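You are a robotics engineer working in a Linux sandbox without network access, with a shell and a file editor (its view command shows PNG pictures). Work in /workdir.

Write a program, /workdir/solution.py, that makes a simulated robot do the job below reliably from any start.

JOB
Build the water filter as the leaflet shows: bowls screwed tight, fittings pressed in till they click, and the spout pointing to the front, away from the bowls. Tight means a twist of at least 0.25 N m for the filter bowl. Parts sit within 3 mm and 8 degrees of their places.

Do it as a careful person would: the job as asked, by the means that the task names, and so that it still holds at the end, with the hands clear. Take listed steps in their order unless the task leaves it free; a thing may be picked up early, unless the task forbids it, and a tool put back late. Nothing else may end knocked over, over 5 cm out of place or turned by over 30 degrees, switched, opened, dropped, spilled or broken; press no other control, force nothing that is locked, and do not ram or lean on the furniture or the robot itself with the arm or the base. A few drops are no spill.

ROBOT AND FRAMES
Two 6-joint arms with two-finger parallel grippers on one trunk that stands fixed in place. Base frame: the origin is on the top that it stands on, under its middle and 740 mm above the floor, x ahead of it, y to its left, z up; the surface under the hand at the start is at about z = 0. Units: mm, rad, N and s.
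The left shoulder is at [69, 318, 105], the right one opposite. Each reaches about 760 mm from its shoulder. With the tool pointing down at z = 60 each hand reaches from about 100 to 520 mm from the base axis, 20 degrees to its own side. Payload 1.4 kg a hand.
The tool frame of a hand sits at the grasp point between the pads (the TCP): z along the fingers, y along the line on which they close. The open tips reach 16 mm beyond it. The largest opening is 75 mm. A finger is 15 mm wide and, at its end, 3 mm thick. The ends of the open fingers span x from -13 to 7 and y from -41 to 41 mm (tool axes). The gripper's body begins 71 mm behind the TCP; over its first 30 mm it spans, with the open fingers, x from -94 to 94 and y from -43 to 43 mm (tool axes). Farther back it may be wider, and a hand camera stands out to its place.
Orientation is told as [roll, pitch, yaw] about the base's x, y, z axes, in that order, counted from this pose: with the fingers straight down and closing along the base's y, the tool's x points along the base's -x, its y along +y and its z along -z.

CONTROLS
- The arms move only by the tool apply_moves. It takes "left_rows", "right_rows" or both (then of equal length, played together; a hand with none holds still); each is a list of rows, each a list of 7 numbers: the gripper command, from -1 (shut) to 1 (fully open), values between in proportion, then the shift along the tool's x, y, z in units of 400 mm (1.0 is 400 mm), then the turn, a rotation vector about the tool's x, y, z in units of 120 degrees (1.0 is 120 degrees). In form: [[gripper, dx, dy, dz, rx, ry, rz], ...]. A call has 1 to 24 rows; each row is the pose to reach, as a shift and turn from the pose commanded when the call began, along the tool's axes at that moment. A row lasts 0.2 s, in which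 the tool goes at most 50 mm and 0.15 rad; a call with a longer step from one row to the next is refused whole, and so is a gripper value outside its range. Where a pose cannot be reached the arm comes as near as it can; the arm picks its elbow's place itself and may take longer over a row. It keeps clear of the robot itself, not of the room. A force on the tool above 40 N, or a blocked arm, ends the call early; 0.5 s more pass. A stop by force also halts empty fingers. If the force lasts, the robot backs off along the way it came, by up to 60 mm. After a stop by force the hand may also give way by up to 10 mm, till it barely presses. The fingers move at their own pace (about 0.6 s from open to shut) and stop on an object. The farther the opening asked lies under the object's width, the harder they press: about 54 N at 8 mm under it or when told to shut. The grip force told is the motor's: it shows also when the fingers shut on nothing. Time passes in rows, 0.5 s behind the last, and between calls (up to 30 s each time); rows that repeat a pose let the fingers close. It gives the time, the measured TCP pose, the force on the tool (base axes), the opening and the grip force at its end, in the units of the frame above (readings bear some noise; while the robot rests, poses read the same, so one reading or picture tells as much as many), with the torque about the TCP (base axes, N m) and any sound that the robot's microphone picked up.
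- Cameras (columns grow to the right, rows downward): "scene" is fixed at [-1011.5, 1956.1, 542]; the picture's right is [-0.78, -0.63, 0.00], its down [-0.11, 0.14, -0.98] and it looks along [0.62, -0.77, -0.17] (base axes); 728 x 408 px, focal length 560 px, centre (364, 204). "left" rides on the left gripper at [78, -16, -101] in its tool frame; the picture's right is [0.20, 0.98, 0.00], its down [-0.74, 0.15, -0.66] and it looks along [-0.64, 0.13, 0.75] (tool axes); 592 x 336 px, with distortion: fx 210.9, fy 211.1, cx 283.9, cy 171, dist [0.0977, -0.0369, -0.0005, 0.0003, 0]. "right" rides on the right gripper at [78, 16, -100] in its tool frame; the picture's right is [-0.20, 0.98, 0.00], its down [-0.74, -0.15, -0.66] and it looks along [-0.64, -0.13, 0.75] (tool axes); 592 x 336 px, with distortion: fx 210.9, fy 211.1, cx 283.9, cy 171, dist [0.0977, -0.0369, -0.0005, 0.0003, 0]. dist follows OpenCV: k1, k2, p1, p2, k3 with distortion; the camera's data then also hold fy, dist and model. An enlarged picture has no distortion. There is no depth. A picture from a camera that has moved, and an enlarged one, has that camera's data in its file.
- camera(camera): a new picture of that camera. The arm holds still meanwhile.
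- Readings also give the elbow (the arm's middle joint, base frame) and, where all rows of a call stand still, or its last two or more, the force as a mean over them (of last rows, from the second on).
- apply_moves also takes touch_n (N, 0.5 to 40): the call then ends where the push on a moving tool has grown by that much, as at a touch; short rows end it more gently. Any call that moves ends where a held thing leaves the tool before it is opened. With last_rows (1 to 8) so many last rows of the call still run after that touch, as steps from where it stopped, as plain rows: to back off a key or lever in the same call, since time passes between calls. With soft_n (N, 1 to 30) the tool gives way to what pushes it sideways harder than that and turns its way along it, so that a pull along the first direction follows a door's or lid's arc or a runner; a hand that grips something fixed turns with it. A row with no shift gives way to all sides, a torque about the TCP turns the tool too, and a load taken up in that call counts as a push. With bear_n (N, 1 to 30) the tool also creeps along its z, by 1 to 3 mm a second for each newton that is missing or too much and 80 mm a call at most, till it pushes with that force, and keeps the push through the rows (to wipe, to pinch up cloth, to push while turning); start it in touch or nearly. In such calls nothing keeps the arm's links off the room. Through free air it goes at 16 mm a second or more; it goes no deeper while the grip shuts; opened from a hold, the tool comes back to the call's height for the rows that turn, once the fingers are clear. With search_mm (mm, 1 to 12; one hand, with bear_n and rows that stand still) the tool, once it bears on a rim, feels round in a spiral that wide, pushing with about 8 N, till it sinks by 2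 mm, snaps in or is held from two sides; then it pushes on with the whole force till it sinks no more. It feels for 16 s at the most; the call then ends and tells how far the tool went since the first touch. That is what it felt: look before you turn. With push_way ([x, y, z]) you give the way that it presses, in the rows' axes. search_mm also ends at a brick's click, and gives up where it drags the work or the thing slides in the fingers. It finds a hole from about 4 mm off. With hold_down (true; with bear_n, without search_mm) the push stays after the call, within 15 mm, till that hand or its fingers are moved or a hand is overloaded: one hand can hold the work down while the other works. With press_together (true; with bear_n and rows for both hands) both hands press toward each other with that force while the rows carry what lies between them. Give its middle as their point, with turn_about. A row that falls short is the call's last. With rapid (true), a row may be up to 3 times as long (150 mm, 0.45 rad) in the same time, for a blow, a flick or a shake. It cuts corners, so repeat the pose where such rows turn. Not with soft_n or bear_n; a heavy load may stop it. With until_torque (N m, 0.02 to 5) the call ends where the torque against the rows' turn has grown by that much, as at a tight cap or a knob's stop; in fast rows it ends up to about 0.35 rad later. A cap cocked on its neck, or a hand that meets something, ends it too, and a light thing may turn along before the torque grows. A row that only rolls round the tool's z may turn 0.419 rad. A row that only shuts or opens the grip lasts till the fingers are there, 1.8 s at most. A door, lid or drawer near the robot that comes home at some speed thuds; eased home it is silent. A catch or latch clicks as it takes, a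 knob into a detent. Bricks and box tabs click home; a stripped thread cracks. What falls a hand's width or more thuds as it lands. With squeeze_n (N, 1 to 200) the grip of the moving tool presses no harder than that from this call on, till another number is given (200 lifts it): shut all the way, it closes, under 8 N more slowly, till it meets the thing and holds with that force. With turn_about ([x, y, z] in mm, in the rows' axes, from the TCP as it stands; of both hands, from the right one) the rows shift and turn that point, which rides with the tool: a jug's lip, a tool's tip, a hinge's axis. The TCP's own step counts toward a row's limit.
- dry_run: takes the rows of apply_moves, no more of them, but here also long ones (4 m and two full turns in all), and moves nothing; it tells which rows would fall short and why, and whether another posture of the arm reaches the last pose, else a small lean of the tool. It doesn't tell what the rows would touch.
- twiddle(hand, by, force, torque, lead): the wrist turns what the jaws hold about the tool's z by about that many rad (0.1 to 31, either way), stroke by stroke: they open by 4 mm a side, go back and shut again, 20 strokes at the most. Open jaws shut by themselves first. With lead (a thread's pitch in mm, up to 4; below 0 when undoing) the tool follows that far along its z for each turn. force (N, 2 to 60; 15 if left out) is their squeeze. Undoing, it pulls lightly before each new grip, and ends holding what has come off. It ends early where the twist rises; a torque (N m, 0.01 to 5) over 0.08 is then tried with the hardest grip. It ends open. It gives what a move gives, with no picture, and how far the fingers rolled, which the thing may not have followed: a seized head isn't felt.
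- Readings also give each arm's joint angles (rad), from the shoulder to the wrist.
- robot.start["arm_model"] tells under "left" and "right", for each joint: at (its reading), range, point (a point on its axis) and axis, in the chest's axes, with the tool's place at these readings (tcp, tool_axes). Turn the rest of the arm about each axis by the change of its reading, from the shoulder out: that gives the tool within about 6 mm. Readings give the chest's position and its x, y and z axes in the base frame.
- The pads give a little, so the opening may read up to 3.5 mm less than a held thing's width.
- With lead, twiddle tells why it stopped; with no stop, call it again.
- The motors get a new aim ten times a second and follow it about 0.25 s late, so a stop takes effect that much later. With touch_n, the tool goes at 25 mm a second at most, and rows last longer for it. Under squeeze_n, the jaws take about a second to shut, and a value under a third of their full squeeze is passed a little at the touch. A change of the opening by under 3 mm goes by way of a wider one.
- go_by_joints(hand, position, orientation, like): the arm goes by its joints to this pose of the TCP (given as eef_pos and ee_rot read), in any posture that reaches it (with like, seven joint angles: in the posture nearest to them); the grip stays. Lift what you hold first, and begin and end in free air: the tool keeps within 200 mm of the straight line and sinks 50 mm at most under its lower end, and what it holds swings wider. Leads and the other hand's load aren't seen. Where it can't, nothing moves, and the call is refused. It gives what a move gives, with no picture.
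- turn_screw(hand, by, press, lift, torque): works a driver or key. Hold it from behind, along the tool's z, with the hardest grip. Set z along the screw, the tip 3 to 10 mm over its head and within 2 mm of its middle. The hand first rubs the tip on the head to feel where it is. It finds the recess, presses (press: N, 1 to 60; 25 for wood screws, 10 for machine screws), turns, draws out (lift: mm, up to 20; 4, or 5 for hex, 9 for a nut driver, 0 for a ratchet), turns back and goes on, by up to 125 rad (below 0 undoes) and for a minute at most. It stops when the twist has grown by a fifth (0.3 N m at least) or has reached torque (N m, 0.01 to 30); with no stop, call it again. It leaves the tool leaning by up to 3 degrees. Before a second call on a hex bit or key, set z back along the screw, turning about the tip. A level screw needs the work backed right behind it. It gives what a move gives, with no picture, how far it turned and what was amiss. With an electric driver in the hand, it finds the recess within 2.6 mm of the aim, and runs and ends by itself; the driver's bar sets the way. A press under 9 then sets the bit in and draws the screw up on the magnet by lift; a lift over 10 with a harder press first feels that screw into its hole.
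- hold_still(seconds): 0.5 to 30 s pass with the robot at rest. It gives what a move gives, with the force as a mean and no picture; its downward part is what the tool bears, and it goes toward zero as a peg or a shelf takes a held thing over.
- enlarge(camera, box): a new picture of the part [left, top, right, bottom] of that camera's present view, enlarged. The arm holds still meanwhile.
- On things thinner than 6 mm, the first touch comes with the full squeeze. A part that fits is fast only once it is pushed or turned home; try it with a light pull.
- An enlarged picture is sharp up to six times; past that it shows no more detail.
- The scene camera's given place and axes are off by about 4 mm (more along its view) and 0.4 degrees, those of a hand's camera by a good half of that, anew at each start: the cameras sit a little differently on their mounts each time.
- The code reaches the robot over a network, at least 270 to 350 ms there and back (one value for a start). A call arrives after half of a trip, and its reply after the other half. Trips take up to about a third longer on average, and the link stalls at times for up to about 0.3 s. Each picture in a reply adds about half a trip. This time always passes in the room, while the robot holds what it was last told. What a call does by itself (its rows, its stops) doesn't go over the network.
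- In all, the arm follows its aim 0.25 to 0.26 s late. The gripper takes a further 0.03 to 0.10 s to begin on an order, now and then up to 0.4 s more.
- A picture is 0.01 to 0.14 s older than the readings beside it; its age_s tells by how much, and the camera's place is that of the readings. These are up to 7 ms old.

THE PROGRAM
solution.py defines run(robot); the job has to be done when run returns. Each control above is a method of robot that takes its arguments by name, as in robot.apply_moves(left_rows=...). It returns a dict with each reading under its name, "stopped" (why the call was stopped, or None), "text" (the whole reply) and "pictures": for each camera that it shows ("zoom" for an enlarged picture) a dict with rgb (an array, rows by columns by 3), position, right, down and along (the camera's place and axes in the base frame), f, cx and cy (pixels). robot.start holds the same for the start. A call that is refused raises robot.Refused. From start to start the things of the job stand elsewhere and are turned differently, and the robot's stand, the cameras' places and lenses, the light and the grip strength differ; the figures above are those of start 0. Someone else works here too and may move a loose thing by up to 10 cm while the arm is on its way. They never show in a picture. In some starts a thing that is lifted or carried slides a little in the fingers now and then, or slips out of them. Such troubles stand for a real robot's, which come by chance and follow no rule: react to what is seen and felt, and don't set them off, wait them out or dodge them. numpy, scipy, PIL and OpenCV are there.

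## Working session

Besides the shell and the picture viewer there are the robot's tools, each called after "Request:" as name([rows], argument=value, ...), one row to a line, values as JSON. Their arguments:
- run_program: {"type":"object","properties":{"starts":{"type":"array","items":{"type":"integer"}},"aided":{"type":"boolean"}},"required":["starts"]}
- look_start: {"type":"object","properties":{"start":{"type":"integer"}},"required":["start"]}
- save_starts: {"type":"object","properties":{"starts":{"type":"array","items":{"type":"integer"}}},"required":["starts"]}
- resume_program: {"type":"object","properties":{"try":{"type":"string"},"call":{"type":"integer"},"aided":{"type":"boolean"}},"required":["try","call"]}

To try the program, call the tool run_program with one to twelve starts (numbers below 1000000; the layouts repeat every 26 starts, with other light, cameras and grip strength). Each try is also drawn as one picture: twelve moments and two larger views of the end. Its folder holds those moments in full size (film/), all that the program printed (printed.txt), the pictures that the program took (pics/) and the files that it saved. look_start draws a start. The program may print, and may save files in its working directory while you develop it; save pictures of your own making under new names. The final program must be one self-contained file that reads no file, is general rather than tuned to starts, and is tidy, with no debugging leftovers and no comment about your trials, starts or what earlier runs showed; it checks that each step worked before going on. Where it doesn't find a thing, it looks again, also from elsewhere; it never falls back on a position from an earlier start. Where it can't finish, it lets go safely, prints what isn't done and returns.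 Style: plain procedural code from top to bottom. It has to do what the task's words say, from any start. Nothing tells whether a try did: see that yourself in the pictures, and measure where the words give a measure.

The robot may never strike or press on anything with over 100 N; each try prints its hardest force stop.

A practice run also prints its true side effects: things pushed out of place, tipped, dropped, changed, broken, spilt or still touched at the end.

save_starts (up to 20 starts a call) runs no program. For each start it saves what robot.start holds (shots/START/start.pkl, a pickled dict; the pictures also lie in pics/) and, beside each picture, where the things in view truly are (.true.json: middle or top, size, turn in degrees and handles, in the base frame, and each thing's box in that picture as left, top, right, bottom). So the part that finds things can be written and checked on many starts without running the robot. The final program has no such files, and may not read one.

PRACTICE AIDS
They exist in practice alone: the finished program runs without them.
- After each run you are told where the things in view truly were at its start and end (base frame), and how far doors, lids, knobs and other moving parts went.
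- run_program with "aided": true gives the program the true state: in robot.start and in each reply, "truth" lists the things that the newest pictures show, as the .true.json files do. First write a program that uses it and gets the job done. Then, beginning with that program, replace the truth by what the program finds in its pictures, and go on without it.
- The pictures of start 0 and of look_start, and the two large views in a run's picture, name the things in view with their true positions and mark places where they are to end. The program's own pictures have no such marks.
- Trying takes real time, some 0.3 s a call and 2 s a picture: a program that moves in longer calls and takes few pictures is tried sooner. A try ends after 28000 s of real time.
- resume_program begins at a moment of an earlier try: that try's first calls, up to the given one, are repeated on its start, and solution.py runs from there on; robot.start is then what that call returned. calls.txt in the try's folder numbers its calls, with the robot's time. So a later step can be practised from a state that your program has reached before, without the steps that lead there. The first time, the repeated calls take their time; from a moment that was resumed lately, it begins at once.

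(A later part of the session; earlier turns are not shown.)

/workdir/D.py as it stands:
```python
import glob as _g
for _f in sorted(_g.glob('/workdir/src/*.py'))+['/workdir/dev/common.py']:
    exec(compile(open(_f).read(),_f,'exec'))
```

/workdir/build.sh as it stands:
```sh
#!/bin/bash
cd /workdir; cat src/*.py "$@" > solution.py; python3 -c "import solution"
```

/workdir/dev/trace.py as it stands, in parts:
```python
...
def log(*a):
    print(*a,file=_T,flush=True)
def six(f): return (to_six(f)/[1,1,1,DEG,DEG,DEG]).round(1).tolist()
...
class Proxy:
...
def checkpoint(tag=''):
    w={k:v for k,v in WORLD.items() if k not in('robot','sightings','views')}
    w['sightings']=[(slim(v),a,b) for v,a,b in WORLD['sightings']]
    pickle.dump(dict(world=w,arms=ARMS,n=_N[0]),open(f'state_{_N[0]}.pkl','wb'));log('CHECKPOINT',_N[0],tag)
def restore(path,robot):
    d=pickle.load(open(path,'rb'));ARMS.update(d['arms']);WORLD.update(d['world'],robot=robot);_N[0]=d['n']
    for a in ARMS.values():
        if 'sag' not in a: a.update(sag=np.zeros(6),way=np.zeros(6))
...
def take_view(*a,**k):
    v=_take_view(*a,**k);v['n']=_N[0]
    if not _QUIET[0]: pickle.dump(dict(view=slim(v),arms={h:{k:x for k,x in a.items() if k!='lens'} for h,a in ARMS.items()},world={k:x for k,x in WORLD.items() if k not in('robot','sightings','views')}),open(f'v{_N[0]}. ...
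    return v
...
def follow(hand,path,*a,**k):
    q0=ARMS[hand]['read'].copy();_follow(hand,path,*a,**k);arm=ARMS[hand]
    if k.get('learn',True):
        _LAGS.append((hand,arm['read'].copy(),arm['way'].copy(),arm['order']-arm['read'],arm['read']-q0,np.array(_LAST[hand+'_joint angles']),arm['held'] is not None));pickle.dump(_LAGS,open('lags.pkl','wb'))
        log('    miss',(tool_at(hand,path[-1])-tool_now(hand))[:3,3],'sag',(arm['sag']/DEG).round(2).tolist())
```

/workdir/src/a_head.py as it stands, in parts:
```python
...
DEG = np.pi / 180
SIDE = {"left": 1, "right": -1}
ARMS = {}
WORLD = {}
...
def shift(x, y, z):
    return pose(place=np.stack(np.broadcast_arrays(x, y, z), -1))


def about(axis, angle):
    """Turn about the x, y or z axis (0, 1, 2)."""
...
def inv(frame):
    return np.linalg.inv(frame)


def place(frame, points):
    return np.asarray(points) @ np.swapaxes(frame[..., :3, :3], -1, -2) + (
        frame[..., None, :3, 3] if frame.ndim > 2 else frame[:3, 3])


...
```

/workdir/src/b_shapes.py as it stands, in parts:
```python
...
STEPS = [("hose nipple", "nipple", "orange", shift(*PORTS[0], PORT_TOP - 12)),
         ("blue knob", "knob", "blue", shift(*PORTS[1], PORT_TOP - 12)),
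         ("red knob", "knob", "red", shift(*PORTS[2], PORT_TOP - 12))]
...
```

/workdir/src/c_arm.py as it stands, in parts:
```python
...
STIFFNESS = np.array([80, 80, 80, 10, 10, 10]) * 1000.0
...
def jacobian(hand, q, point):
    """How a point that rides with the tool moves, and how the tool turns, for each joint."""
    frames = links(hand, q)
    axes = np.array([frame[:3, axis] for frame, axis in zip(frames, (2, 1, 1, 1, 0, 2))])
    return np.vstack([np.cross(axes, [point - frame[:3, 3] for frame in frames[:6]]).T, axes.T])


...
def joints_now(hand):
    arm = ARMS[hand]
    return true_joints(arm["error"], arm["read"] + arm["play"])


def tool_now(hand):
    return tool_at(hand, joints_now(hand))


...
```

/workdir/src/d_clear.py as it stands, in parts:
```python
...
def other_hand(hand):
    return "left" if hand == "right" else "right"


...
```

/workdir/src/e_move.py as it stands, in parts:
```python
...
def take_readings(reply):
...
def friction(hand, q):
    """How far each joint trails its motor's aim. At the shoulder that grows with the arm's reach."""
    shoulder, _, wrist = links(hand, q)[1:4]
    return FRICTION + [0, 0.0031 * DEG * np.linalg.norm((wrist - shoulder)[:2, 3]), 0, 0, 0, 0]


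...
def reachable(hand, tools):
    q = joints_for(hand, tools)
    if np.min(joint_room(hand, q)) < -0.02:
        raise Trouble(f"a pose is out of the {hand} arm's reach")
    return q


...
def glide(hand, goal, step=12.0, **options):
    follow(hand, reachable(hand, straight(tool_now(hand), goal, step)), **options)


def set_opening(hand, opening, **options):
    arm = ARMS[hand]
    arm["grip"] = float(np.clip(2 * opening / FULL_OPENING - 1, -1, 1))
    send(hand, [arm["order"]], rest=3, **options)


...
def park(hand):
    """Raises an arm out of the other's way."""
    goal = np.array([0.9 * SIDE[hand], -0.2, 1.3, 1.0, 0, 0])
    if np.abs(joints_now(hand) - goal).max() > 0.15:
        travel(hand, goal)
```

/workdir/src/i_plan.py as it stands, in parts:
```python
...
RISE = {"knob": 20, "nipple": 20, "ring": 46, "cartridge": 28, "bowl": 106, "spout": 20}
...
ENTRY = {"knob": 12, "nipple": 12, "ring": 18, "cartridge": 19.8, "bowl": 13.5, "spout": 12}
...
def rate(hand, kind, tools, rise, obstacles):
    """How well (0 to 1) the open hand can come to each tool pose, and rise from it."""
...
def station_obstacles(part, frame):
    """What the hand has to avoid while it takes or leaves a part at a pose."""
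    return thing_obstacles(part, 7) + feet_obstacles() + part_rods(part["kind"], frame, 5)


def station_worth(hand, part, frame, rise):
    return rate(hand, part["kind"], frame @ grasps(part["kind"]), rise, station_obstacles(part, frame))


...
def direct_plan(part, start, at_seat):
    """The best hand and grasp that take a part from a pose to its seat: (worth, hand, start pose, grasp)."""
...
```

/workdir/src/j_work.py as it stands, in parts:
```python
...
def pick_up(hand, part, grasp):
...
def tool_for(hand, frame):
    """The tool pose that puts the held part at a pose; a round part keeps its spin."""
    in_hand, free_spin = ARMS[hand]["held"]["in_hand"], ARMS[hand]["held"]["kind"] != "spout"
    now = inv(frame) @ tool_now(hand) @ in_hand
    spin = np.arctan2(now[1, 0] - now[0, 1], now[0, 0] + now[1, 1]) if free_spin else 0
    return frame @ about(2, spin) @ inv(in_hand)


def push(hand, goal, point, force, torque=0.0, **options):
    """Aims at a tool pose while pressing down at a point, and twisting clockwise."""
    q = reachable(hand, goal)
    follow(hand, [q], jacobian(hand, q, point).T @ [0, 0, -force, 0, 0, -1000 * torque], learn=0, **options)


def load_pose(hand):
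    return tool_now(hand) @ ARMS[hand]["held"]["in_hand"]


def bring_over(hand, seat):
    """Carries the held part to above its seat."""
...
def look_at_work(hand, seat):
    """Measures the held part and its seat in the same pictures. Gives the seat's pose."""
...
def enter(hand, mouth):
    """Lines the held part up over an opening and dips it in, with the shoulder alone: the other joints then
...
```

View /workdir/runs/020_start1/film.png

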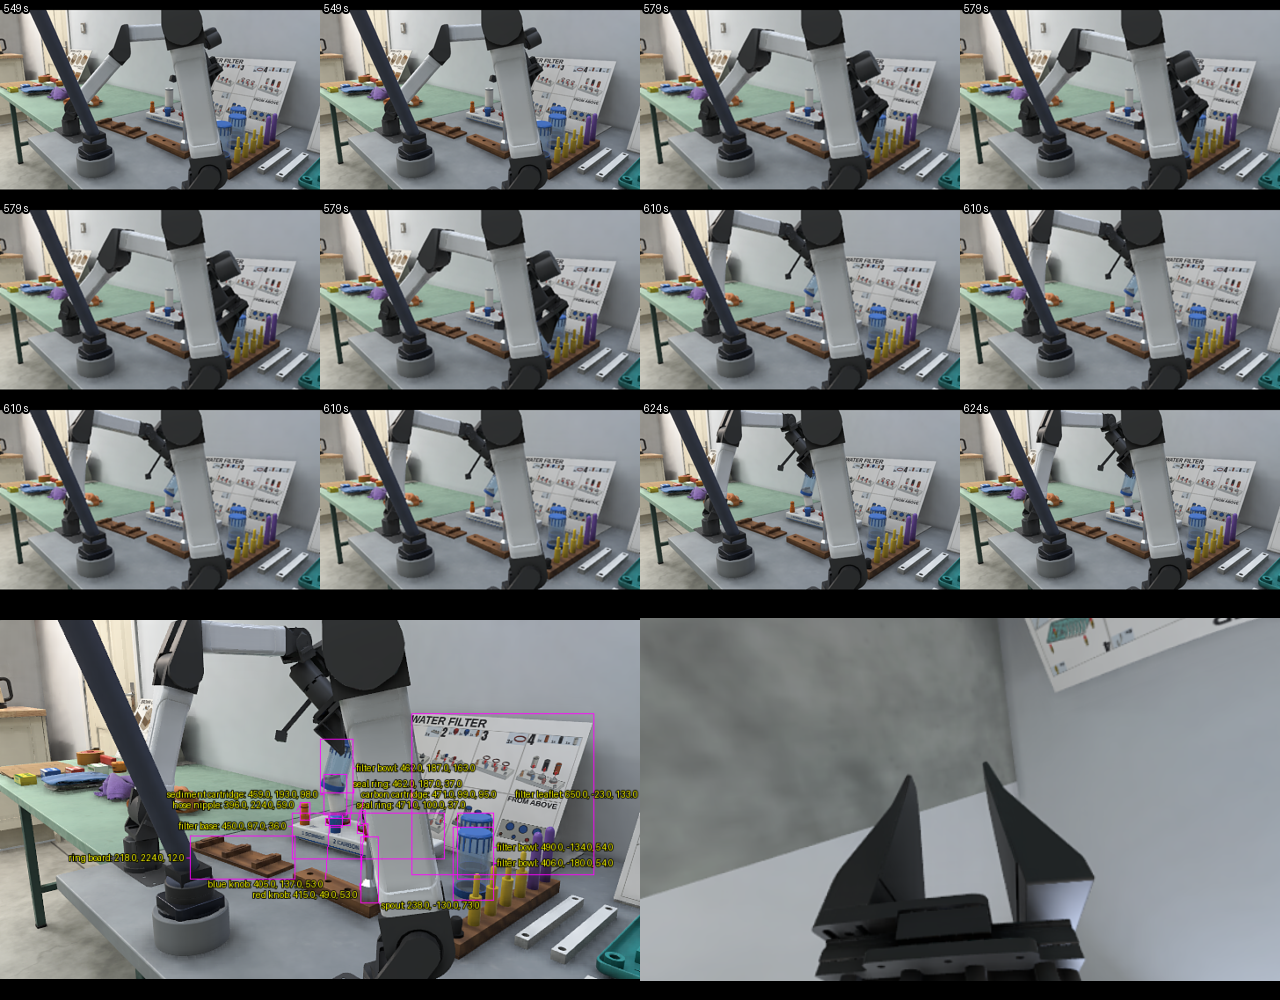

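```bash
cd /workdir && sed -n '/^def run/,$p' runs/019_start1/solution.py
```

```text
def run(robot):
    robot=Proxy(robot)
    restore('/workdir/runs/018_start1/state_289.pkl',robot)
    _QUIET[0]=False
    take_readings(robot.start)
    def rel(): return six(inv(S)@load_pose(hand))
    hand='left';name,kind,colour,seat=STEPS[8]
    S=look_at_work(hand,seat)
    ok=enter(hand,S@shift(0,0,ENTRY[kind]));log('entered',ok,rel())
    now=inv(S)@load_pose(hand)
    goal=tool_for(hand,S@shift(now[0,3],now[1,3],0));glide(hand,goal,3,learn=0);push(hand,goal,S[:3,3],3);log('at',rel())
    let_go(hand);WORLD['fitted'].append(dict(kind=kind,seat=seat));checkpoint()
    name,kind,colour,seat=STEPS[9]
    best=None
    for part in [p for p in WORLD['loose'] if (p['kind'],p['colour'])==(kind,colour)]:
        at={h:station_worth(h,part,WORLD['base']@seat,RISE[kind]) for h in SIDE}
        pl=direct_plan(part,part['pose'],at)
        if best is None or pl[0]>best[0][0]: best=pl,part
    (w,hand,f,g),part=best
    log('PLAN',name,w,hand,six(g),np.arccos(-g[2,2])/DEG);park(other_hand(hand))
    pick_up(hand,part,g);checkpoint()
    bring_over(hand,seat)
    S=look_at_work(hand,seat);log('at',rel());checkpoint()
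    ok=enter(hand,S@shift(0,0,98.5));log('entered',ok,rel())
    if not ok: return
    glide(hand,tool_for(hand,S@shift(0,0,ENTRY[kind]+9)),7);log('at',rel())
    S=look_at_work(hand,seat);log('at',rel());checkpoint()
    ok=enter(hand,S@shift(0,0,ENTRY[kind]));log('entered',ok,rel())
    now=inv(S)@load_pose(hand)
    goal=tool_for(hand,S@shift(now[0,3],now[1,3],now[2,3]-2))
    for F in (2,4,6):
        push(hand,goal,S[:3,3],F);log('at',rel())
    S=look_at_work(hand,seat);log('at',rel());checkpoint()
```

```bash
cd /workdir && cat > dev/m1.py <<'EOF'
def run(robot):
    robot=Proxy(robot)
    restore('/workdir/runs/019_start1/state_298.pkl',robot)
    _QUIET[0]=False
    take_readings(robot.start)
    def rel(): return six(inv(S)@load_pose(hand))
    name,kind,colour,seat=STEPS[9]
    best=None
    for part in [p for p in WORLD['loose'] if (p['kind'],p['colour'])==(kind,colour)]:
        at={h:station_worth(h,part,WORLD['base']@seat,RISE[kind]) for h in SIDE}
        pl=direct_plan(part,part['pose'],at)
        if best is None or pl[0]>best[0][0]: best=pl,part
    (w,hand,f,g),part=best;arm=ARMS[hand]
    log('PLAN',name,w,hand,six(g),np.arccos(-g[2,2])/DEG);park(other_hand(hand))
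    pick_up(hand,part,g);checkpoint()
    bring_over(hand,seat)
    S=look_at_work(hand,seat);log('at',rel());checkpoint()
    ok=enter(hand,S@shift(0,0,98.5));log('entered',ok,rel())
    if not ok: return
    glide(hand,tool_for(hand,S@shift(0,0,ENTRY[kind]+9)),7);log('at',rel())
    S=look_at_work(hand,seat);log('at',rel());checkpoint()
    ok=enter(hand,S@shift(0,0,ENTRY[kind]));log('entered',ok,rel())
    now=inv(S)@load_pose(hand)
    goal=tool_for(hand,S@shift(now[0,3],now[1,3],now[2,3]-2))
    push(hand,goal,S[:3,3],4);log('at',rel())
    S=look_at_work(hand,seat);log('at',rel());checkpoint()
    def tr(): log('TRUTH',[t for t in _LAST.get('truth',[]) if 'bowl' in t['name'] and abs(t.get('centre',t.get('top'))[1]-187)<30])
    tr()
    held=arm['held']
    g=inv(held['in_hand']);B=load_pose(hand);z=(inv(S)@B)[2,3]
    spin0=np.arctan2((inv(S)@B)[1,0],(inv(S)@B)[0,0])
    spins=spin0+np.arange(-180,180,10)*DEG
    w=rate(hand,kind,S@shift(0,0,4)@about(2,spins)@g,0,station_obstacles(held,S))
    ok=w>0.3;i=j=18
    while ok[i-1]: i-=1
    while ok[j+1]: j+=1
    lo,hi=spins[i],spins[j];log('range',(lo-spin0)/DEG,(hi-spin0)/DEG)
    a=spin0;total=0
    def torque():
        q=joints_now(hand);J=jacobian(hand,q,place(S,[0,0,0]))
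        t=STIFFNESS*(arm['order']-arm['read']-arm['sag']-arm['way']*friction(hand,q))
        W=np.linalg.solve(J.T,t);r=tool_now(hand)[:3,3]-S[:3,3];T=arm['moment'][2]+np.cross(r,arm['force'])[2]/1000
        return 'lagW %s Tz %.2f | read %.2f'%(W[:3],-W[5]/1000,T),T
    for stroke in range(8):
        while a-0.1>=lo:
            path=reachable(hand,S@shift(0,0,z)@about(2,a-np.linspace(0,0.2,4)[1:])@g);a-=0.2;total+=0.2
            follow(hand,path,jacobian(hand,path[-1],S[:3,3]).T@[0,0,-3,0,0,0],learn=0)
            n=inv(S)@load_pose(hand);z=n[2,3];txt,T=torque();behind=((np.arctan2(n[1,0],n[0,0])-a+np.pi)%(2*np.pi)/DEG-180)
            log('S %.2f'%total,rel()[:3],'behind %.1f'%behind,txt,WORLD['heard'])
            if abs(T)>0.4 or behind>8:
                look_at_work(hand,seat);log(rel());tr();checkpoint();return
        set_opening(hand,73)
        path=reachable(hand,S@shift(0,0,z)@about(2,np.linspace(a,hi,12)[1:])@g);a=hi
        follow(hand,path);log('back',rel())
        set_opening(hand,0)
        S=look_at_work(hand,seat);g=inv(held['in_hand']);z=(inv(S)@load_pose(hand))[2,3];log('seen',rel());tr();checkpoint()
EOF
./build.sh dev/trace.py dev/m1.py
```

```text
(no output)
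```

Request:
resume_program(try="019_start1", call=298, aided=true)

```text
start 1: the program ran to its end; ended at 846 s after 142 calls; force stops 0; side effects: wf bowl0 is still touched; picture: runs/021_start1/film.png
truly, at the start (base frame, mm): filter base middle [450.0, 97.0, 36.0], turned -84.0 degrees; seal ring middle [208.0, 310.0, 23.0], turned 96.0 degrees; sediment cartridge middle [425.0, 373.0, 43.0], turned 42.0 degrees; seal ring middle [218.0, 224.0, 23.0], turned 96.0 degrees; carbon cartridge middle [330.0, 285.0, 43.0], turned -50.0 degrees; seal ring middle [227.0, 139.0, 23.0], turned 96.0 degrees; ceramic cartridge middle [558.0, 303.0, 43.0], turned 84.0 degrees; filter bowl middle [306.0, -191.0, 54.0], turned 71.0 degrees; filter bowl middle [406.0, -180.0, 54.0], turned 107.0 degrees; filter bowl middle [490.0, -134.0, 54.0], turned 76.0 degrees; hose nipple middle [184.0, -25.0, 23.0], turned 154.0 degrees; blue knob middle [134.0, -100.0, 17.0], turned 115.0 degrees; red knob middle [309.0, 16.0, 17.0], turned 68.0 degrees; spout middle [238.0, -130.0, 73.0], turned 0.0 degrees; corner post middle [410.0, -260.0, 50.0], turned 90.0 degrees; glass peg middle [454.0, -260.0, 60.0], turned 90.0 degrees
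truly, at the end (base frame, mm): filter base middle [450.0, 97.0, 36.0], turned -84.0 degrees; sediment cartridge middle [462.0, 187.0, 95.0], turned 51.0 degrees; seal ring middle [471.0, 100.0, 37.0], turned 73.0 degrees; carbon cartridge middle [471.0, 100.0, 95.0], turned -51.0 degrees; seal ring middle [462.0, 187.0, 37.0], turned 164.0 degrees; filter bowl middle [463.0, 187.0, 94.0], turned -47.0 degrees; filter bowl middle [406.0, -180.0, 54.0], turned 107.0 degrees; filter bowl middle [490.0, -134.0, 54.0], turned 76.0 degrees; hose nipple middle [397.0, 225.0, 59.0], turned -169.0 degrees; blue knob middle [406.0, 137.0, 53.0], turned -159.0 degrees; red knob middle [415.0, 50.0, 53.0], turned 13.0 degrees; spout middle [238.0, -130.0, 73.0], turned 0.0 degrees; ring board middle [218.0, 224.0, 12.0], turned -84.0 degrees; filter leaflet middle [650.0, -23.0, 133.0], turned -90.0 degrees; fittings block middle [238.0, -40.0, 10.0], turned -90.0 degrees; long rail middle [267.0, -560.0, 7.0], turned -90.0 degrees
```

```bash
cd /workdir && grep "^S \|^seen\|^back\|TRUTH\|^range\|^at\|entered\|CHECK" runs/021_start1/trace.txt | cut -c1-230
```

```text
CHECKPOINT 306 
at [-0.7, -1.6, 107.2, 0.0, 0.9, 119.6]
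CHECKPOINT 310 
entered True [-0.2, 0.7, 92.4, -0.0, 0.7, 119.8]
at [0.4, 1.0, 21.8, -0.0, 0.2, 119.8]
at [0.9, -0.5, 21.0, -0.5, 0.2, 120.2]
CHECKPOINT 316 
entered True [0.0, -0.7, 8.4, -0.4, 0.9, 120.1]
at [-0.2, 0.5, 8.4, 0.2, -0.5, 120.1]
at [-0.6, 0.7, 9.1, -0.1, -0.5, 120.2]
CHECKPOINT 323 
TRUTH [{'name': 'filter bowl', 'centre': [463.0, 187.0, 102.0], 'size': [55.0, 55.0, 107.0], 'yaw': 107.0, 'tilt': 0, 'foot_top_z': [48.0, 155.0]}]
range -80.0 40.00000000000001
S 0.20 [0.2, 0.7, 9.3] behind 0.6 lagW [ 6.7 -2.2  1. ] Tz -0.08 | read 0.11 
S 0.40 [0.0, 0.3, 8.9] behind 0.7 lagW [ 2.2 -0.3 -1.4] Tz 0.13 | read 0.09 
S 0.60 [0.4, 0.7, 8.7] behind 1.0 lagW [ 5.  -0.5  0. ] Tz 0.35 | read 0.11 
S 0.80 [0.4, 0.6, 8.6] behind 1.1 lagW [ 5.3 -0.2  0.1] Tz 0.52 | read 0.07 
S 1.00 [0.2, 0.4, 8.2] behind 0.9 lagW [ 3.4  0.4 -0.8] Tz 0.49 | read 0.13 
S 1.20 [0.4, 0.3, 8.1] behind 0.4 lagW [-1.2  0.2 -3.4] Tz -0.01 | read 0.11 
S 1.40 [0.3, 0.4, 8.2] behind 0.7 lagW [ 4.5  0.4 -0.5] Tz 0.71 | read 0.08 
back [0.9, 1.5, 8.5, -0.3, -0.9, 160.2]
seen [0.1, 0.2, 8.6, -0.3, -0.0, 160.5]
TRUTH [{'name': 'filter bowl', 'centre': [463.0, 187.0, 101.0], 'size': [55.0, 55.0, 107.0], 'yaw': 28.0, 'tilt': 0, 'foot_top_z': [47.0, 154.0]}]
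CHECKPOINT 335 
S 1.60 [-0.1, -0.0, 8.5] behind 0.9 lagW [-3.   2.1 -5.1] Tz 0.61 | read 0.10 
S 1.80 [-0.0, -0.2, 8.4] behind 0.6 lagW [-0.3  0.4 -3.3] Tz 0.18 | read 0.09 
S 2.00 [0.2, -0.1, 8.4] behind 0.6 lagW [ 0.8 -0.1 -2.6] Tz 0.08 | read 0.12 
S 2.20 [0.5, -0.1, 8.1] behind 0.7 lagW [-1.3  0.6 -3.7] Tz 0.17 | read 0.12 
S 2.40 [0.3, -0.2, 8.2] behind 0.2 lagW [-2.5  0.2 -4.4] Tz 0.01 | read 0.10 
S 2.60 [0.5, -0.4, 7.4] behind 0.5 lagW [-3.6  0.7 -4.6] Tz 0.00 | read 0.13 
S 2.80 [0.7, -0.1, 7.3] behind 0.3 lagW [-2.3  0.1 -4. ] Tz -0.07 | read 0.09 
S 3.00 [0.8, -0.0, 7.4] behind 0.2 lagW [-2.7 -0.1 -4.3] Tz -0.19 | read 0.13 
S 3.20 [0.5, -0.2, 7.5] behind 0.8 lagW [-2.9  1.1 -4.5] Tz -0.05 | read 0.11 
S 3.40 [0.2, -0.1, 7.2] behind 0.6 lagW [-2.2  0.9 -4. ] Tz -0.05 | read 0.10 
back [-0.3, -1.0, 6.3, -0.1, 0.2, 159.8]
seen [0.0, 0.1, 5.9, -4.5, 2.0, 160.1]
TRUTH [{'name': 'filter bowl', 'centre': [463.0, 187.0, 100.0], 'size': [55.0, 55.0, 107.0], 'yaw': -86.0, 'tilt': 0, 'foot_top_z': [46.0, 153.0]}]
CHECKPOINT 350 
S 3.60 [-2.4, 3.5, 5.9] behind 1.6 lagW [-4.   1.4 -5. ] Tz 0.69 | read 0.13 
S 3.80 [-0.7, 3.7, 5.8] behind 2.0 lagW [-5.3  2.6 -5.5] Tz 0.96 | read 0.11 
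S 4.00 [0.5, 3.8, 5.6] behind 1.8 lagW [-4.8  1.5 -4.7] Tz 0.60 | read 0.11 
S 4.20 [1.0, 4.1, 5.3] behind 1.5 lagW [-4.7  0.9 -4.2] Tz 0.35 | read 0.12 
S 4.40 [2.2, 3.9, 5.4] behind 1.4 lagW [-7.6  1.7 -5.7] Tz 0.26 | read 0.08 
S 4.60 [2.7, 3.6, 4.7] behind 1.6 lagW [-7.4  2.1 -5. ] Tz 0.20 | read 0.12 
S 4.80 [3.7, 3.5, 4.5] behind 1.5 lagW [-5.2  1.4 -3.8] Tz 0.12 | read 0.10 
S 5.00 [4.3, 3.0, 4.7] behind 1.2 lagW [-6.4  1.3 -4.6] Tz -0.12 | read 0.12 
S 5.20 [4.6, 2.1, 4.8] behind 0.9 lagW [-10.8   1.6  -7.1] Tz -0.73 | read 0.12 
S 5.40 [5.1, 1.4, 4.7] behind 1.4 lagW [-4.   2.1 -3.7] Tz 0.11 | read 0.15 
back [0.7, 1.0, 3.9, -0.1, 0.0, 160.4]
seen [-3.1, 2.1, 3.5, -0.2, 0.1, 160.6]
TRUTH [{'name': 'filter bowl', 'centre': [463.0, 187.0, 99.0], 'size': [55.0, 55.0, 107.0], 'yaw': 161.0, 'tilt': 0, 'foot_top_z': [45.0, 152.0]}]
CHECKPOINT 365 
S 5.60 [-2.4, 2.6, 3.4] behind 1.3 lagW [-4.1  2.4 -5. ] Tz 0.86 | read 0.16 
S 5.80 [-1.7, 3.4, 3.3] behind 1.0 lagW [-2.2  0.7 -3.4] Tz 0.37 | read 0.12 
S 6.00 [-0.6, 3.4, 3.1] behind 1.3 lagW [-2.5  1.4 -3.5] Tz 0.43 | read 0.13 
S 6.20 [0.0, 3.8, 2.9] behind 1.0 lagW [-2.7  0.8 -3.2] Tz 0.26 | read 0.13 
S 6.40 [0.8, 3.8, 3.0] behind 0.9 lagW [-2.7  0.8 -3.1] Tz 0.18 | read 0.13 
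S 6.60 [1.5, 3.4, 2.4] behind 1.0 lagW [-3.2  1.3 -3. ] Tz 0.18 | read 0.13 
S 6.80 [2.5, 3.3, 2.1] behind 0.8 lagW [-4.2  1.6 -3.6] Tz 0.07 | read 0.17 
S 7.00 [3.2, 2.9, 2.2] behind 1.0 lagW [-2.1  1.5 -2.7] Tz 0.19 | read 0.14 
S 7.20 [3.5, 2.2, 2.3] behind 0.4 lagW [-4.4  1.  -4.1] Tz -0.22 | read 0.12 
S 7.40 [3.8, 1.8, 2.0] behind 0.7 lagW [-0.5  1.9 -2.1] Tz 0.34 | read 0.19 
back [0.5, 0.0, 3.0, -0.1, -0.2, 160.1]
seen [-0.1, 0.0, 5.3, -0.7, -0.0, 160.1]
TRUTH [{'name': 'filter bowl', 'centre': [463.0, 187.0, 98.0], 'size': [55.0, 55.0, 107.0], 'yaw': 48.0, 'tilt': 0, 'foot_top_z': [45.0, 152.0]}]
CHECKPOINT 380 
S 7.60 [0.2, 0.2, 5.2] behind 1.1 lagW [-2.3  2.8 -4.7] Tz 0.82 | read 0.16 
S 7.80 [0.0, 0.3, 4.8] behind 1.3 lagW [-1.4  1.9 -4. ] Tz 0.60 | read 0.14 
S 8.00 [0.5, -0.1, 4.8] behind 1.3 lagW [-5.3  3.4 -6.5] Tz 0.88 | read 0.16 
S 8.20 [0.8, -0.3, 4.7] behind 1.4 lagW [-5.   2.8 -6.1] Tz 0.64 | read 0.15 
S 8.40 [0.7, -0.4, 4.7] behind 0.9 lagW [-5.2  1.6 -6.1] Tz 0.27 | read 0.09 
S 8.60 [0.7, -0.8, 4.0] behind 1.3 lagW [-5.5  2.2 -5.8] Tz 0.24 | read 0.13 
S 8.80 [1.1, -0.3, 4.0] behind 1.0 lagW [-0.5  0.3 -3.1] Tz 0.17 | read 0.12 
S 9.00 [0.9, -0.7, 3.8] behind 1.1 lagW [-3.4  1.2 -4.6] Tz 0.01 | read 0.10 
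S 9.20 [0.9, -0.4, 3.8] behind 0.9 lagW [-3.1  0.8 -4.3] Tz -0.07 | read 0.16 
S 9.40 [0.7, -0.5, 3.9] behind 1.1 lagW [-3.   1.4 -4.5] Tz -0.01 | read 0.13 
back [-0.5, -0.0, 3.8, 0.2, 0.2, 160.4]
seen [-0.1, -0.0, 4.2, -1.2, 0.3, 160.5]
TRUTH [{'name': 'filter bowl', 'centre': [463.0, 187.0, 97.0], 'size': [55.0, 55.0, 107.0], 'yaw': -65.0, 'tilt': 0, 'foot_top_z': [44.0, 151.0]}]
CHECKPOINT 395 
S 9.60 [-0.0, 1.0, 4.3] behind 1.4 lagW [-1.8  2.4 -4.4] Tz 0.81 | read 0.15 
S 9.80 [0.2, 1.3, 3.9] behind 1.0 lagW [ 4.1 -2.3 -0.3] Tz -0.38 | read 0.16 
S 10.00 [0.7, 1.0, 3.8] behind 1.1 lagW [ 0.3 -0.3 -2.6] Tz 0.15 | read 0.15 
S 10.20 [0.9, 0.9, 3.6] behind 1.1 lagW [ 1.4 -1.  -1.8] Tz 0.02 | read 0.14 
S 10.40 [1.5, 0.6, 3.5] behind 1.4 lagW [-0.4  0.7 -2.9] Tz 0.31 | read 0.14 
S 10.60 [1.2, 0.4, 3.5] behind 1.3 lagW [-3.6  0.8 -4.5] Tz 0.16 | read 0.12 
S 10.80 [1.9, 0.4, 2.9] behind 1.2 lagW [ 0.4 -0.1 -1.7] Tz 0.23 | read 0.12 
S 11.00 [1.8, -0.0, 2.7] behind 1.2 lagW [-1.   0.2 -2.8] Tz 0.18 | read 0.09 
S 11.20 [1.7, -0.3, 2.7] behind 1.5 lagW [ 0.8  1.1 -2.1] Tz 0.51 | read 0.15 
S 11.40 [1.6, -0.5, 2.9] behind 1.1 lagW [-1.7  0.4 -3.4] Tz 0.10 | read 0.17 
back [-0.2, 0.5, 2.5, -0.1, 0.1, 160.0]
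seen [-0.2, 0.2, 4.0, 0.6, -0.9, 160.0]
TRUTH [{'name': 'filter bowl', 'centre': [463.0, 187.0, 96.0], 'size': [55.0, 55.0, 107.0], 'yaw': -179.0, 'tilt': 0, 'foot_top_z': [43.0, 150.0]}]
CHECKPOINT 410 
S 11.60 [0.1, -0.4, 3.9] behind 1.3 lagW [ 1.3  1.7 -2.9] Tz 0.43 | read 0.19 
S 11.80 [0.7, -0.7, 3.3] behind 1.3 lagW [ 1.1  1.4 -2.8] Tz 0.39 | read 0.12 
S 12.00 [0.7, -1.2, 3.4] behind 1.3 lagW [-0.4  1.9 -4.1] Tz 0.53 | read 0.15 
S 12.20 [0.5, -1.2, 3.1] behind 0.8 lagW [ 3.  -0.7 -1.7] Tz 0.01 | read 0.15 
S 12.40 [0.6, -1.3, 3.0] behind 1.0 lagW [ 0.6  0.4 -3.1] Tz 0.22 | read 0.11 
S 12.60 [0.4, -1.5, 3.0] behind 0.9 lagW [-1.3  0.9 -4.3] Tz 0.20 | read 0.11 
S 12.80 [0.4, -1.5, 2.4] behind 0.9 lagW [-2.2  0.9 -4.3] Tz 0.09 | read 0.10 
S 13.00 [0.1, -1.2, 2.2] behind 0.5 lagW [-2.7  0.1 -4.4] Tz -0.13 | read 0.16 
S 13.20 [0.1, -1.4, 2.4] behind 1.0 lagW [ 1.1  0.5 -2.8] Tz 0.34 | read 0.10 
S 13.40 [-0.4, -1.2, 2.2] behind 1.0 lagW [-0.8  1.  -3.6] Tz 0.18 | read 0.15 
back [0.2, 0.0, 1.9, 0.1, -0.1, 159.9]
seen [-0.0, 0.1, 2.9, 0.5, -0.5, 160.8]
TRUTH [{'name': 'filter bowl', 'centre': [463.0, 187.0, 95.0], 'size': [55.0, 55.0, 107.0], 'yaw': 68.0, 'tilt': 0, 'foot_top_z': [42.0, 149.0]}]
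CHECKPOINT 425 
S 13.60 [0.8, -0.5, 2.5] behind 1.5 lagW [-2.6  4.6 -5.2] Tz 1.20 | read 0.16 
S 13.80 [1.1, -1.1, 2.6] behind 1.1 lagW [-0.7  2.  -4.2] Tz 0.56 | read 0.18 
S 14.00 [0.8, -0.7, 2.3] behind 1.0 lagW [-0.4  1.1 -3.6] Tz 0.35 | read 0.13 
S 14.20 [1.0, -1.2, 2.2] behind 1.0 lagW [-0.1  1.1 -3.6] Tz 0.31 | read 0.12 
S 14.40 [1.1, -1.4, 2.0] behind 1.1 lagW [-0.1  0.9 -3.6] Tz 0.28 | read 0.15 
S 14.60 [1.0, -2.2, 1.9] behind 1.2 lagW [-2.8  2.  -5.2] Tz 0.32 | read 0.14 
S 14.80 [0.9, -1.5, 1.4] behind 1.0 lagW [-1.5  0.9 -3.9] Tz 0.15 | read 0.15 
S 15.00 [0.5, -1.5, 1.6] behind 1.4 lagW [ 0.2  1.1 -3.3] Tz 0.36 | read 0.16 
S 15.20 [0.2, -1.6, 1.6] behind 0.7 lagW [-6.3  0.8 -6.4] Tz -0.48 | read 0.15 
S 15.40 [0.0, -1.2, 1.3] behind 0.9 lagW [-2.8  1.1 -4.5] Tz -0.08 | read 0.17 
back [-1.4, 0.1, 1.3, 0.1, 0.1, 160.1]
seen [0.3, -0.1, 2.0, 0.2, -0.2, 161.1]
TRUTH [{'name': 'filter bowl', 'centre': [463.0, 187.0, 94.0], 'size': [55.0, 55.0, 107.0], 'yaw': -47.0, 'tilt': 0, 'foot_top_z': [41.0, 148.0]}]
CHECKPOINT 440 
```

```bash
cd /workdir && cat > dev/m1.py <<'EOF'
def run(robot):
    robot=Proxy(robot)
    restore('/workdir/runs/021_start1/state_440.pkl',robot)
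    _QUIET[0]=False
    take_readings(robot.start)
    def rel(): return six(inv(S)@load_pose(hand))
    name,kind,colour,seat=STEPS[9];hand='left';arm=ARMS[hand]
    S=look_at_work(hand,seat);log('at',rel())
    def tr(): log('TRUTH',[t for t in _LAST.get('truth',[]) if 'bowl' in t['name'] and abs(t.get('centre',t.get('top'))[1]-187)<30])
    tr()
    held=arm['held']
    B=load_pose(hand);n=inv(S)@B;z=n[2,3]
    spin0=np.arctan2(n[1,0],n[0,0]);g=inv(S@shift(0,0,z)@about(2,spin0))@tool_now(hand);held['in_hand']=inv(g)
    lo,hi=spin0-120*DEG,spin0
    a=spin0;total=0
    def torque():
        r=tool_now(hand)[:3,3]-S[:3,3];T=arm['moment'][2]+np.cross(r,arm['force'])[2]/1000
        return 'F %s M %s | read %.2f'%(arm['force'].tolist(),arm['moment'].tolist(),T),T
    step=0.2;tight=0
    for stroke in range(6):
        while a-0.1>=lo:
            path=reachable(hand,S@shift(0,0,z)@about(2,a-np.linspace(0,step,3)[1:])@g);a-=step;total+=step
            follow(hand,path,jacobian(hand,path[-1],S[:3,3]).T@[0,0,-3,0,0,0],learn=0)
            n=inv(S)@load_pose(hand);z=n[2,3];txt,T=torque();behind=((np.arctan2(n[1,0],n[0,0])-a+np.pi)%(2*np.pi)/DEG-180)
            log('S %.2f'%total,rel()[:3],'behind %.1f'%behind,txt,WORLD['heard'])
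            if T>0.25: step=0.05
            if T>0.25 and round(total/0.05)%3==0: take_view(hand);tr();checkpoint()
            if abs(T)>2.5 or behind>20 or WORLD['heard'].count('crack'):
                take_view(hand);tr();checkpoint();return
        set_opening(hand,73)
        path=reachable(hand,S@shift(0,0,z)@about(2,np.linspace(a,hi,12)[1:])@g);a=hi
        follow(hand,path);log('back',rel())
        set_opening(hand,0)
        take_view(hand);log('seen',rel(),torque()[0]);tr();checkpoint()
EOF
./build.sh dev/trace.py dev/m1.py
```

```text
(no output)
```

Request:
resume_program(try="021_start1", call=440, aided=true)

```text
start 1: the program crashed; ended at 932 s after 51 calls; force stops 0; side effects: wf bowl0 is still touched; picture: runs/022_start1/film.png
truly, at the start (base frame, mm): filter base middle [450.0, 97.0, 36.0], turned -84.0 degrees; seal ring middle [208.0, 310.0, 23.0], turned 96.0 degrees; sediment cartridge middle [425.0, 373.0, 43.0], turned 42.0 degrees; seal ring middle [218.0, 224.0, 23.0], turned 96.0 degrees; carbon cartridge middle [330.0, 285.0, 43.0], turned -50.0 degrees; seal ring middle [227.0, 139.0, 23.0], turned 96.0 degrees; ceramic cartridge middle [558.0, 303.0, 43.0], turned 84.0 degrees; filter bowl middle [306.0, -191.0, 54.0], turned 71.0 degrees; filter bowl middle [406.0, -180.0, 54.0], turned 107.0 degrees; filter bowl middle [490.0, -134.0, 54.0], turned 76.0 degrees; hose nipple middle [184.0, -25.0, 23.0], turned 154.0 degrees; blue knob middle [134.0, -100.0, 17.0], turned 115.0 degrees; red knob middle [309.0, 16.0, 17.0], turned 68.0 degrees; spout middle [238.0, -130.0, 73.0], turned 0.0 degrees; corner post middle [410.0, -260.0, 50.0], turned 90.0 degrees; glass peg middle [454.0, -260.0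, 60.0], turned 90.0 degrees
truly, at the end (base frame, mm): filter base middle [451.0, 99.0, 36.0], turned -86.0 degrees; seal ring middle [480.0, 13.0, 37.0], turned 22.0 degrees; sediment cartridge middle [467.0, 188.0, 95.0], turned 49.0 degrees; seal ring middle [472.0, 101.0, 37.0], turned 72.0 degrees; carbon cartridge middle [473.0, 100.0, 95.0], turned -56.0 degrees; seal ring middle [466.0, 189.0, 36.0], turned 161.0 degrees; ceramic cartridge middle [480.0, 12.0, 95.0], turned 31.0 degrees; filter bowl middle [466.0, 189.0, 92.0], turned 89.0 degrees; filter bowl middle [406.0, -180.0, 54.0], turned 107.0 degrees; filter bowl middle [490.0, -134.0, 54.0], turned 76.0 degrees; hose nipple middle [401.0, 228.0, 59.0], turned -171.0 degrees; blue knob middle [408.0, 140.0, 53.0], turned -160.0 degrees; red knob middle [415.0, 52.0, 53.0], turned 11.0 degrees; spout middle [238.0, -130.0, 73.0], turned 0.0 degrees; ring board middle [218.0, 224.0, 12.0], turned -84.0 degrees; fittings block middle [238.0, -40.0, 10.0], turned -90.0 degrees
Traceback (most recent call last):
  File "solution.py", line 1437, in run
    follow(hand,path,jacobian(hand,path[-1],S[:3,3]).T@[0,0,-3,0,0,0],learn=0)
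    ~~~~~~^^^^^^^^^^^^^^^^^^^^^^^^^^^^^^^^^^^^^^^^^^^^^^^^^^^^^^^^^^^^^^^^^^^^
  File "solution.py", line 1411, in follow
    q0=ARMS[hand]['read'].copy();_follow(hand,path,*a,**k);arm=ARMS[hand]
                                 ~~~~~~~^^^^^^^^^^^^^^^^^^
  File "solution.py", line 448, in follow
    send(hand, orders, rest, **options)
    ~~~~^^^^^^^^^^^^^^^^^^^^^^^^^^^^^^^
  File "solution.py", line 414, in send
    raise Trouble(f"the {hand} arm was stopped: {reply['stopped']}")
<run_path>.Trouble: the left arm was stopped: stopped in row 4 (left hand): the held thing left the tool; the commanded pose is now the measured one
```

```bash
cd /workdir && grep "^S \|^seen\|^back\|TRUTH\|^range\|^at\|entered\|CHECK\|heard" runs/022_start1/trace.txt | sed -e "s/'name': 'filter bowl', //" -e "s/'size': [^]]*\], //" | cut -c1-170
```

```text
at [0.3, -0.0, 2.1, 0.0, -0.3, 161.1]
TRUTH [{'centre': [463.0, 187.0, 94.0], 'yaw': -47.0, 'tilt': 0, 'foot_top_z': [41.0, 148.0]}]
S 0.20 [0.3, 0.3, 1.9] behind 1.2 F [1.7, -4.0, 3.1] M [0.04, -0.37, 0.09] | read 0.14 
S 0.40 [0.7, 0.5, 1.4] behind 1.3 F [2.3, -3.0, 2.0] M [-0.09, -0.4, 0.11] | read 0.15 
S 0.60 [1.2, 0.0, 1.6] behind 1.2 F [3.4, -2.4, 4.2] M [-0.1, -0.31, 0.12] | read 0.16 
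S 0.80 [1.2, -0.3, 1.5] behind 1.7 F [3.3, -2.6, 3.0] M [-0.23, -0.3, 0.11] | read 0.14 
S 1.00 [1.2, -0.5, 1.2] behind 1.4 F [3.1, -2.3, 4.5] M [-0.24, -0.15, 0.11] | read 0.13 
S 1.20 [1.3, -0.6, 1.4] behind 1.2 F [4.5, -2.1, 2.5] M [-0.14, 0.3, 0.14] | read 0.15 
S 1.40 [1.6, -1.0, 0.8] behind 1.5 F [-2.8, 0.2, 1.3] M [-0.2, 0.19, 0.13] | read 0.14 
S 1.60 [1.4, -0.8, 0.7] behind 1.6 F [-3.6, 0.6, 1.0] M [-0.18, 0.18, 0.13] | read 0.15 
S 1.80 [1.4, -0.9, 0.7] behind 1.6 F [-3.9, -1.4, 1.6] M [0.02, 0.47, 0.1] | read 0.14 
S 2.00 [0.9, -1.1, 0.8] behind 1.5 F [-3.3, -1.3, 2.0] M [0.12, 0.48, 0.12] | read 0.15 
back [0.5, 0.3, 3.0, 0.1, -0.2, 161.3]
seen [0.7, -0.0, 2.7, -0.2, -0.3, 161.9] F [-4.2, 4.2, 0.4] M [-0.26, -0.09, -0.05] | read -0.12
TRUTH [{'centre': [463.0, 187.0, 93.0], 'yaw': -160.0, 'tilt': 0, 'foot_top_z': [40.0, 147.0]}]
CHECKPOINT 456 
S 2.20 [0.9, 0.1, 2.5] behind 1.2 F [2.8, -3.9, 3.8] M [-0.03, -0.45, 0.09] | read 0.15 
S 2.40 [1.1, -0.7, 2.1] behind 1.2 F [2.1, -3.7, 3.7] M [-0.2, -0.48, 0.11] | read 0.16 
S 2.60 [1.4, -0.7, 2.4] behind 1.4 F [3.2, -3.2, 4.1] M [-0.11, -0.29, 0.09] | read 0.14 
S 2.80 [1.4, -0.5, 1.9] behind 1.5 F [3.3, -2.6, 2.9] M [-0.28, -0.26, 0.12] | read 0.16 
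S 3.00 [1.2, -1.1, 1.8] behind 0.9 F [3.0, -2.1, 3.2] M [-0.24, -0.16, 0.11] | read 0.13 
S 3.20 [1.5, -1.2, 1.9] behind 1.4 F [4.7, -1.1, 3.9] M [-0.22, 0.33, 0.1] | read 0.10 
S 3.40 [1.4, -1.3, 1.0] behind 1.2 F [-3.6, 1.1, 0.1] M [-0.3, 0.08, 0.15] | read 0.15 
S 3.60 [1.4, -1.5, 1.2] behind 1.2 F [-3.9, -0.1, 2.2] M [-0.25, 0.08, 0.14] | read 0.16 
S 3.80 [0.8, -1.5, 1.0] behind 2.6 F [-6.6, -2.2, 1.6] M [-0.05, -0.45, 0.77] | read 0.83 
S 3.85 [0.7, -1.9, 1.0] behind 3.4 F [-8.4, -2.8, 0.3] M [-0.02, -0.81, 1.12] | read 1.20 
S 3.90 [1.0, -2.1, 1.0] behind 4.4 F [-9.0, -3.6, 0.2] M [0.04, -0.83, 1.42] | read 1.51 
TRUTH [{'centre': [463.0, 187.0, 93.0], 'yaw': 95.0, 'tilt': 0, 'foot_top_z': [39.0, 146.0]}]
CHECKPOINT 468 
S 3.95 [1.2, -2.0, 1.3] behind 5.8 F [-8.2, -4.1, 0.8] M [0.1, -0.85, 1.71] | read 1.80 
S 4.00 [0.4, -0.5, 1.0] behind 5.7 F [-6.0, -5.5, 0.7] M [0.24, -0.44, 1.64] | read 1.71 
back [1.1, -2.8, 1.8, -0.2, 0.2, 161.0]
seen [2.7, -0.9, 1.2, -0.5, -0.3, 161.4] F [-6.2, 6.1, -0.7] M [-0.59, -0.41, -0.45] | read -0.57
TRUTH [{'centre': [465.0, 188.0, 92.0], 'yaw': 92.0, 'tilt': 0, 'foot_top_z': [39.0, 146.0]}]
CHECKPOINT 474 
S 4.05 [3.8, -1.0, 1.4] behind 1.9 F [1.4, -6.8, 5.1] M [0.39, -0.18, 0.67] | read 0.75 
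TRUTH [{'centre': [465.0, 188.0, 92.0], 'yaw': 92.0, 'tilt': 0, 'foot_top_z': [39.0, 146.0]}]
CHECKPOINT 476 
S 4.10 [4.3, -1.2, 1.8] behind 3.3 F [1.5, -7.3, 4.8] M [0.33, -0.21, 1.07] | read 1.16 
S 4.15 [5.2, -2.2, 1.7] behind 3.5 F [0.5, -7.2, 5.6] M [0.38, -0.15, 1.22] | read 1.30 
S 4.20 [5.9, -2.9, 2.3] behind 4.0 F [1.2, -9.2, 6.0] M [0.41, 0.18, 1.61] | read 1.73 
TRUTH [{'centre': [465.0, 188.0, 92.0], 'yaw': 91.0, 'tilt': 0, 'foot_top_z': [39.0, 146.0]}]
CHECKPOINT 480 
S 4.25 [6.5, -3.6, 2.1] behind 4.7 F [1.1, -9.3, 6.9] M [0.46, 0.32, 1.72] | read 1.85 
S 4.30 [6.3, -7.5, 1.9] behind 2.4 F [-1.6, -5.8, 4.8] M [-0.02, -0.57, 0.69] | read 0.76 
S 4.35 [6.3, -8.9, 1.9] behind 2.8 F [-1.5, -5.0, 4.8] M [-0.18, -0.57, 0.81] | read 0.88 
TRUTH [{'centre': [465.0, 188.0, 92.0], 'yaw': 90.0, 'tilt': 0, 'foot_top_z': [39.0, 146.0]}]
CHECKPOINT 484 
S 4.40 [6.2, -9.9, 2.0] behind 3.2 F [-4.2, -4.9, 5.8] M [-0.11, -0.54, 0.9] | read 0.94 
S 4.45 [6.2, -10.8, 1.6] behind 4.1 F [-3.3, -6.1, 6.7] M [0.14, -0.49, 1.15] | read 1.23 
S 4.50 [5.6, -16.5, 1.8] behind 1.3 F [-4.5, -3.2, 6.9] M [-0.47, -0.61, 0.39] | read 0.42 
TRUTH [{'centre': [466.0, 189.0, 93.0], 'yaw': 90.0, 'tilt': 0, 'foot_top_z': [39.0, 146.0]}]
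CHECKPOINT 488 
S 4.55 [5.2, -18.0, 1.8] behind 2.2 F [-3.4, -2.1, 6.1] M [-0.54, -0.54, 0.49] | read 0.51 
S 4.60 [4.5, -18.3, 1.9] behind 2.5 F [-3.8, -3.2, 6.6] M [-0.42, -0.53, 0.58] | read 0.63 
```

```bash
cd /workdir
for d in runs/011_* runs/02[12]*; do echo $d $(stat -c %y $d/solution.py | cut -c12-19) $(ls -tr $d/pics/*.png | head -1 | xargs stat -c %y | cut -c12-19) $(stat -c %y $d/calls.txt | cut -c12-19) $(tail -1 $d/calls.txt); done; cat t3.py; cat t2.py; nproc; free -g
```

```text
runs/011_start0 11:59:50 00:00:00 00:00:00 75 165.4 s apply_moves
runs/011_start1 12:00:14 00:00:00 00:00:00 79 174.7 s apply_moves
runs/011_start12 12:00:16 00:00:00 00:00:00 80 182.2 s apply_moves
runs/011_start14 12:00:14 00:00:00 00:00:00 72 157.3 s apply_moves
runs/011_start2 12:00:36 00:00:00 00:00:00 78 169.1 s apply_moves
runs/011_start22 11:59:54 00:00:00 00:00:00 77 158.7 s apply_moves
runs/011_start25 12:00:37 00:00:00 00:00:00 74 166.8 s apply_moves
runs/011_start3 12:00:22 00:00:00 00:00:00 75 165.6 s apply_moves
runs/011_start4 11:59:57 00:00:00 00:00:00 74 160.8 s apply_moves
runs/011_start9 11:59:51 00:00:00 00:00:00 79 162.0 s apply_moves
runs/021_start1 14:04:18 00:00:00 00:00:00 440 845.4 s enlarge
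runs/022_start1 14:22:56 00:00:00 00:00:00 491 931.7 s apply_moves
from D import *
for k in sys.argv[1:]:
    d=pickle.load(open(f'tmp/stock{k}.pkl','rb'));ARMS.update(d.pop('arms'));WORLD.update(d,fitted=[]);o=[];t=time.time()
    for name,kind,colour,seat in STEPS:
        best=None
        for part in [p for p in WORLD['loose'] if (p['kind'],p['colour'])==(kind,colour)]:
            at={h:station_worth(h,part,WORLD['base']@seat,RISE[kind]) for h in SIDE}
            pl=direct_plan(part,part['pose'],at)
            if best is None or pl[0]>best[0][0]: best=(pl,part,at)
        if best is None: o.append(kind[:2]+'--');continue
        (w,h,f,g),part,at=best
        o.append('%s%.2f%s'%(kind[:2],w,h[0]+'%d'%(np.arccos(-g[2,2])/DEG) if h else '')+('' if w>.3 else '[%.1f,%.1f|%.1f,%.1f]'%(*[station_worth(h,part,part['pose'],25).max() for h in SIDE],*[at[h].max() for h in SIDE])))
        WORLD['loose']=[p for p in WORLD['loose'] if p is not part];WORLD['fitted'].append(dict(kind=kind,seat=seat))
    print(k,'%.0fs'%(time.time()-t),*o)
from D import *
for k in sys.argv[1:]:
    views=load_survey(f'tmp/start{k}/survey.pkl');t=time.time()
    take_stock(views)
    print(k,'%.0fs'%(time.time()-t),*['%s%.2f/%d'%(p['kind'][:2],p['worth'],np.arccos(p['pose'][2,2])/DEG) for p in WORLD['loose']])
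    pickle.dump(dict(loose=WORLD['loose'],fixtures=WORLD['fixtures'],base=WORLD['base'],arms=ARMS),open(f'tmp/stock{k}.pkl','wb'))
2
               total        used        free      shared  buff/cache   available
Mem:               3           0           3           0           0           3
Swap:              0           0           0
```

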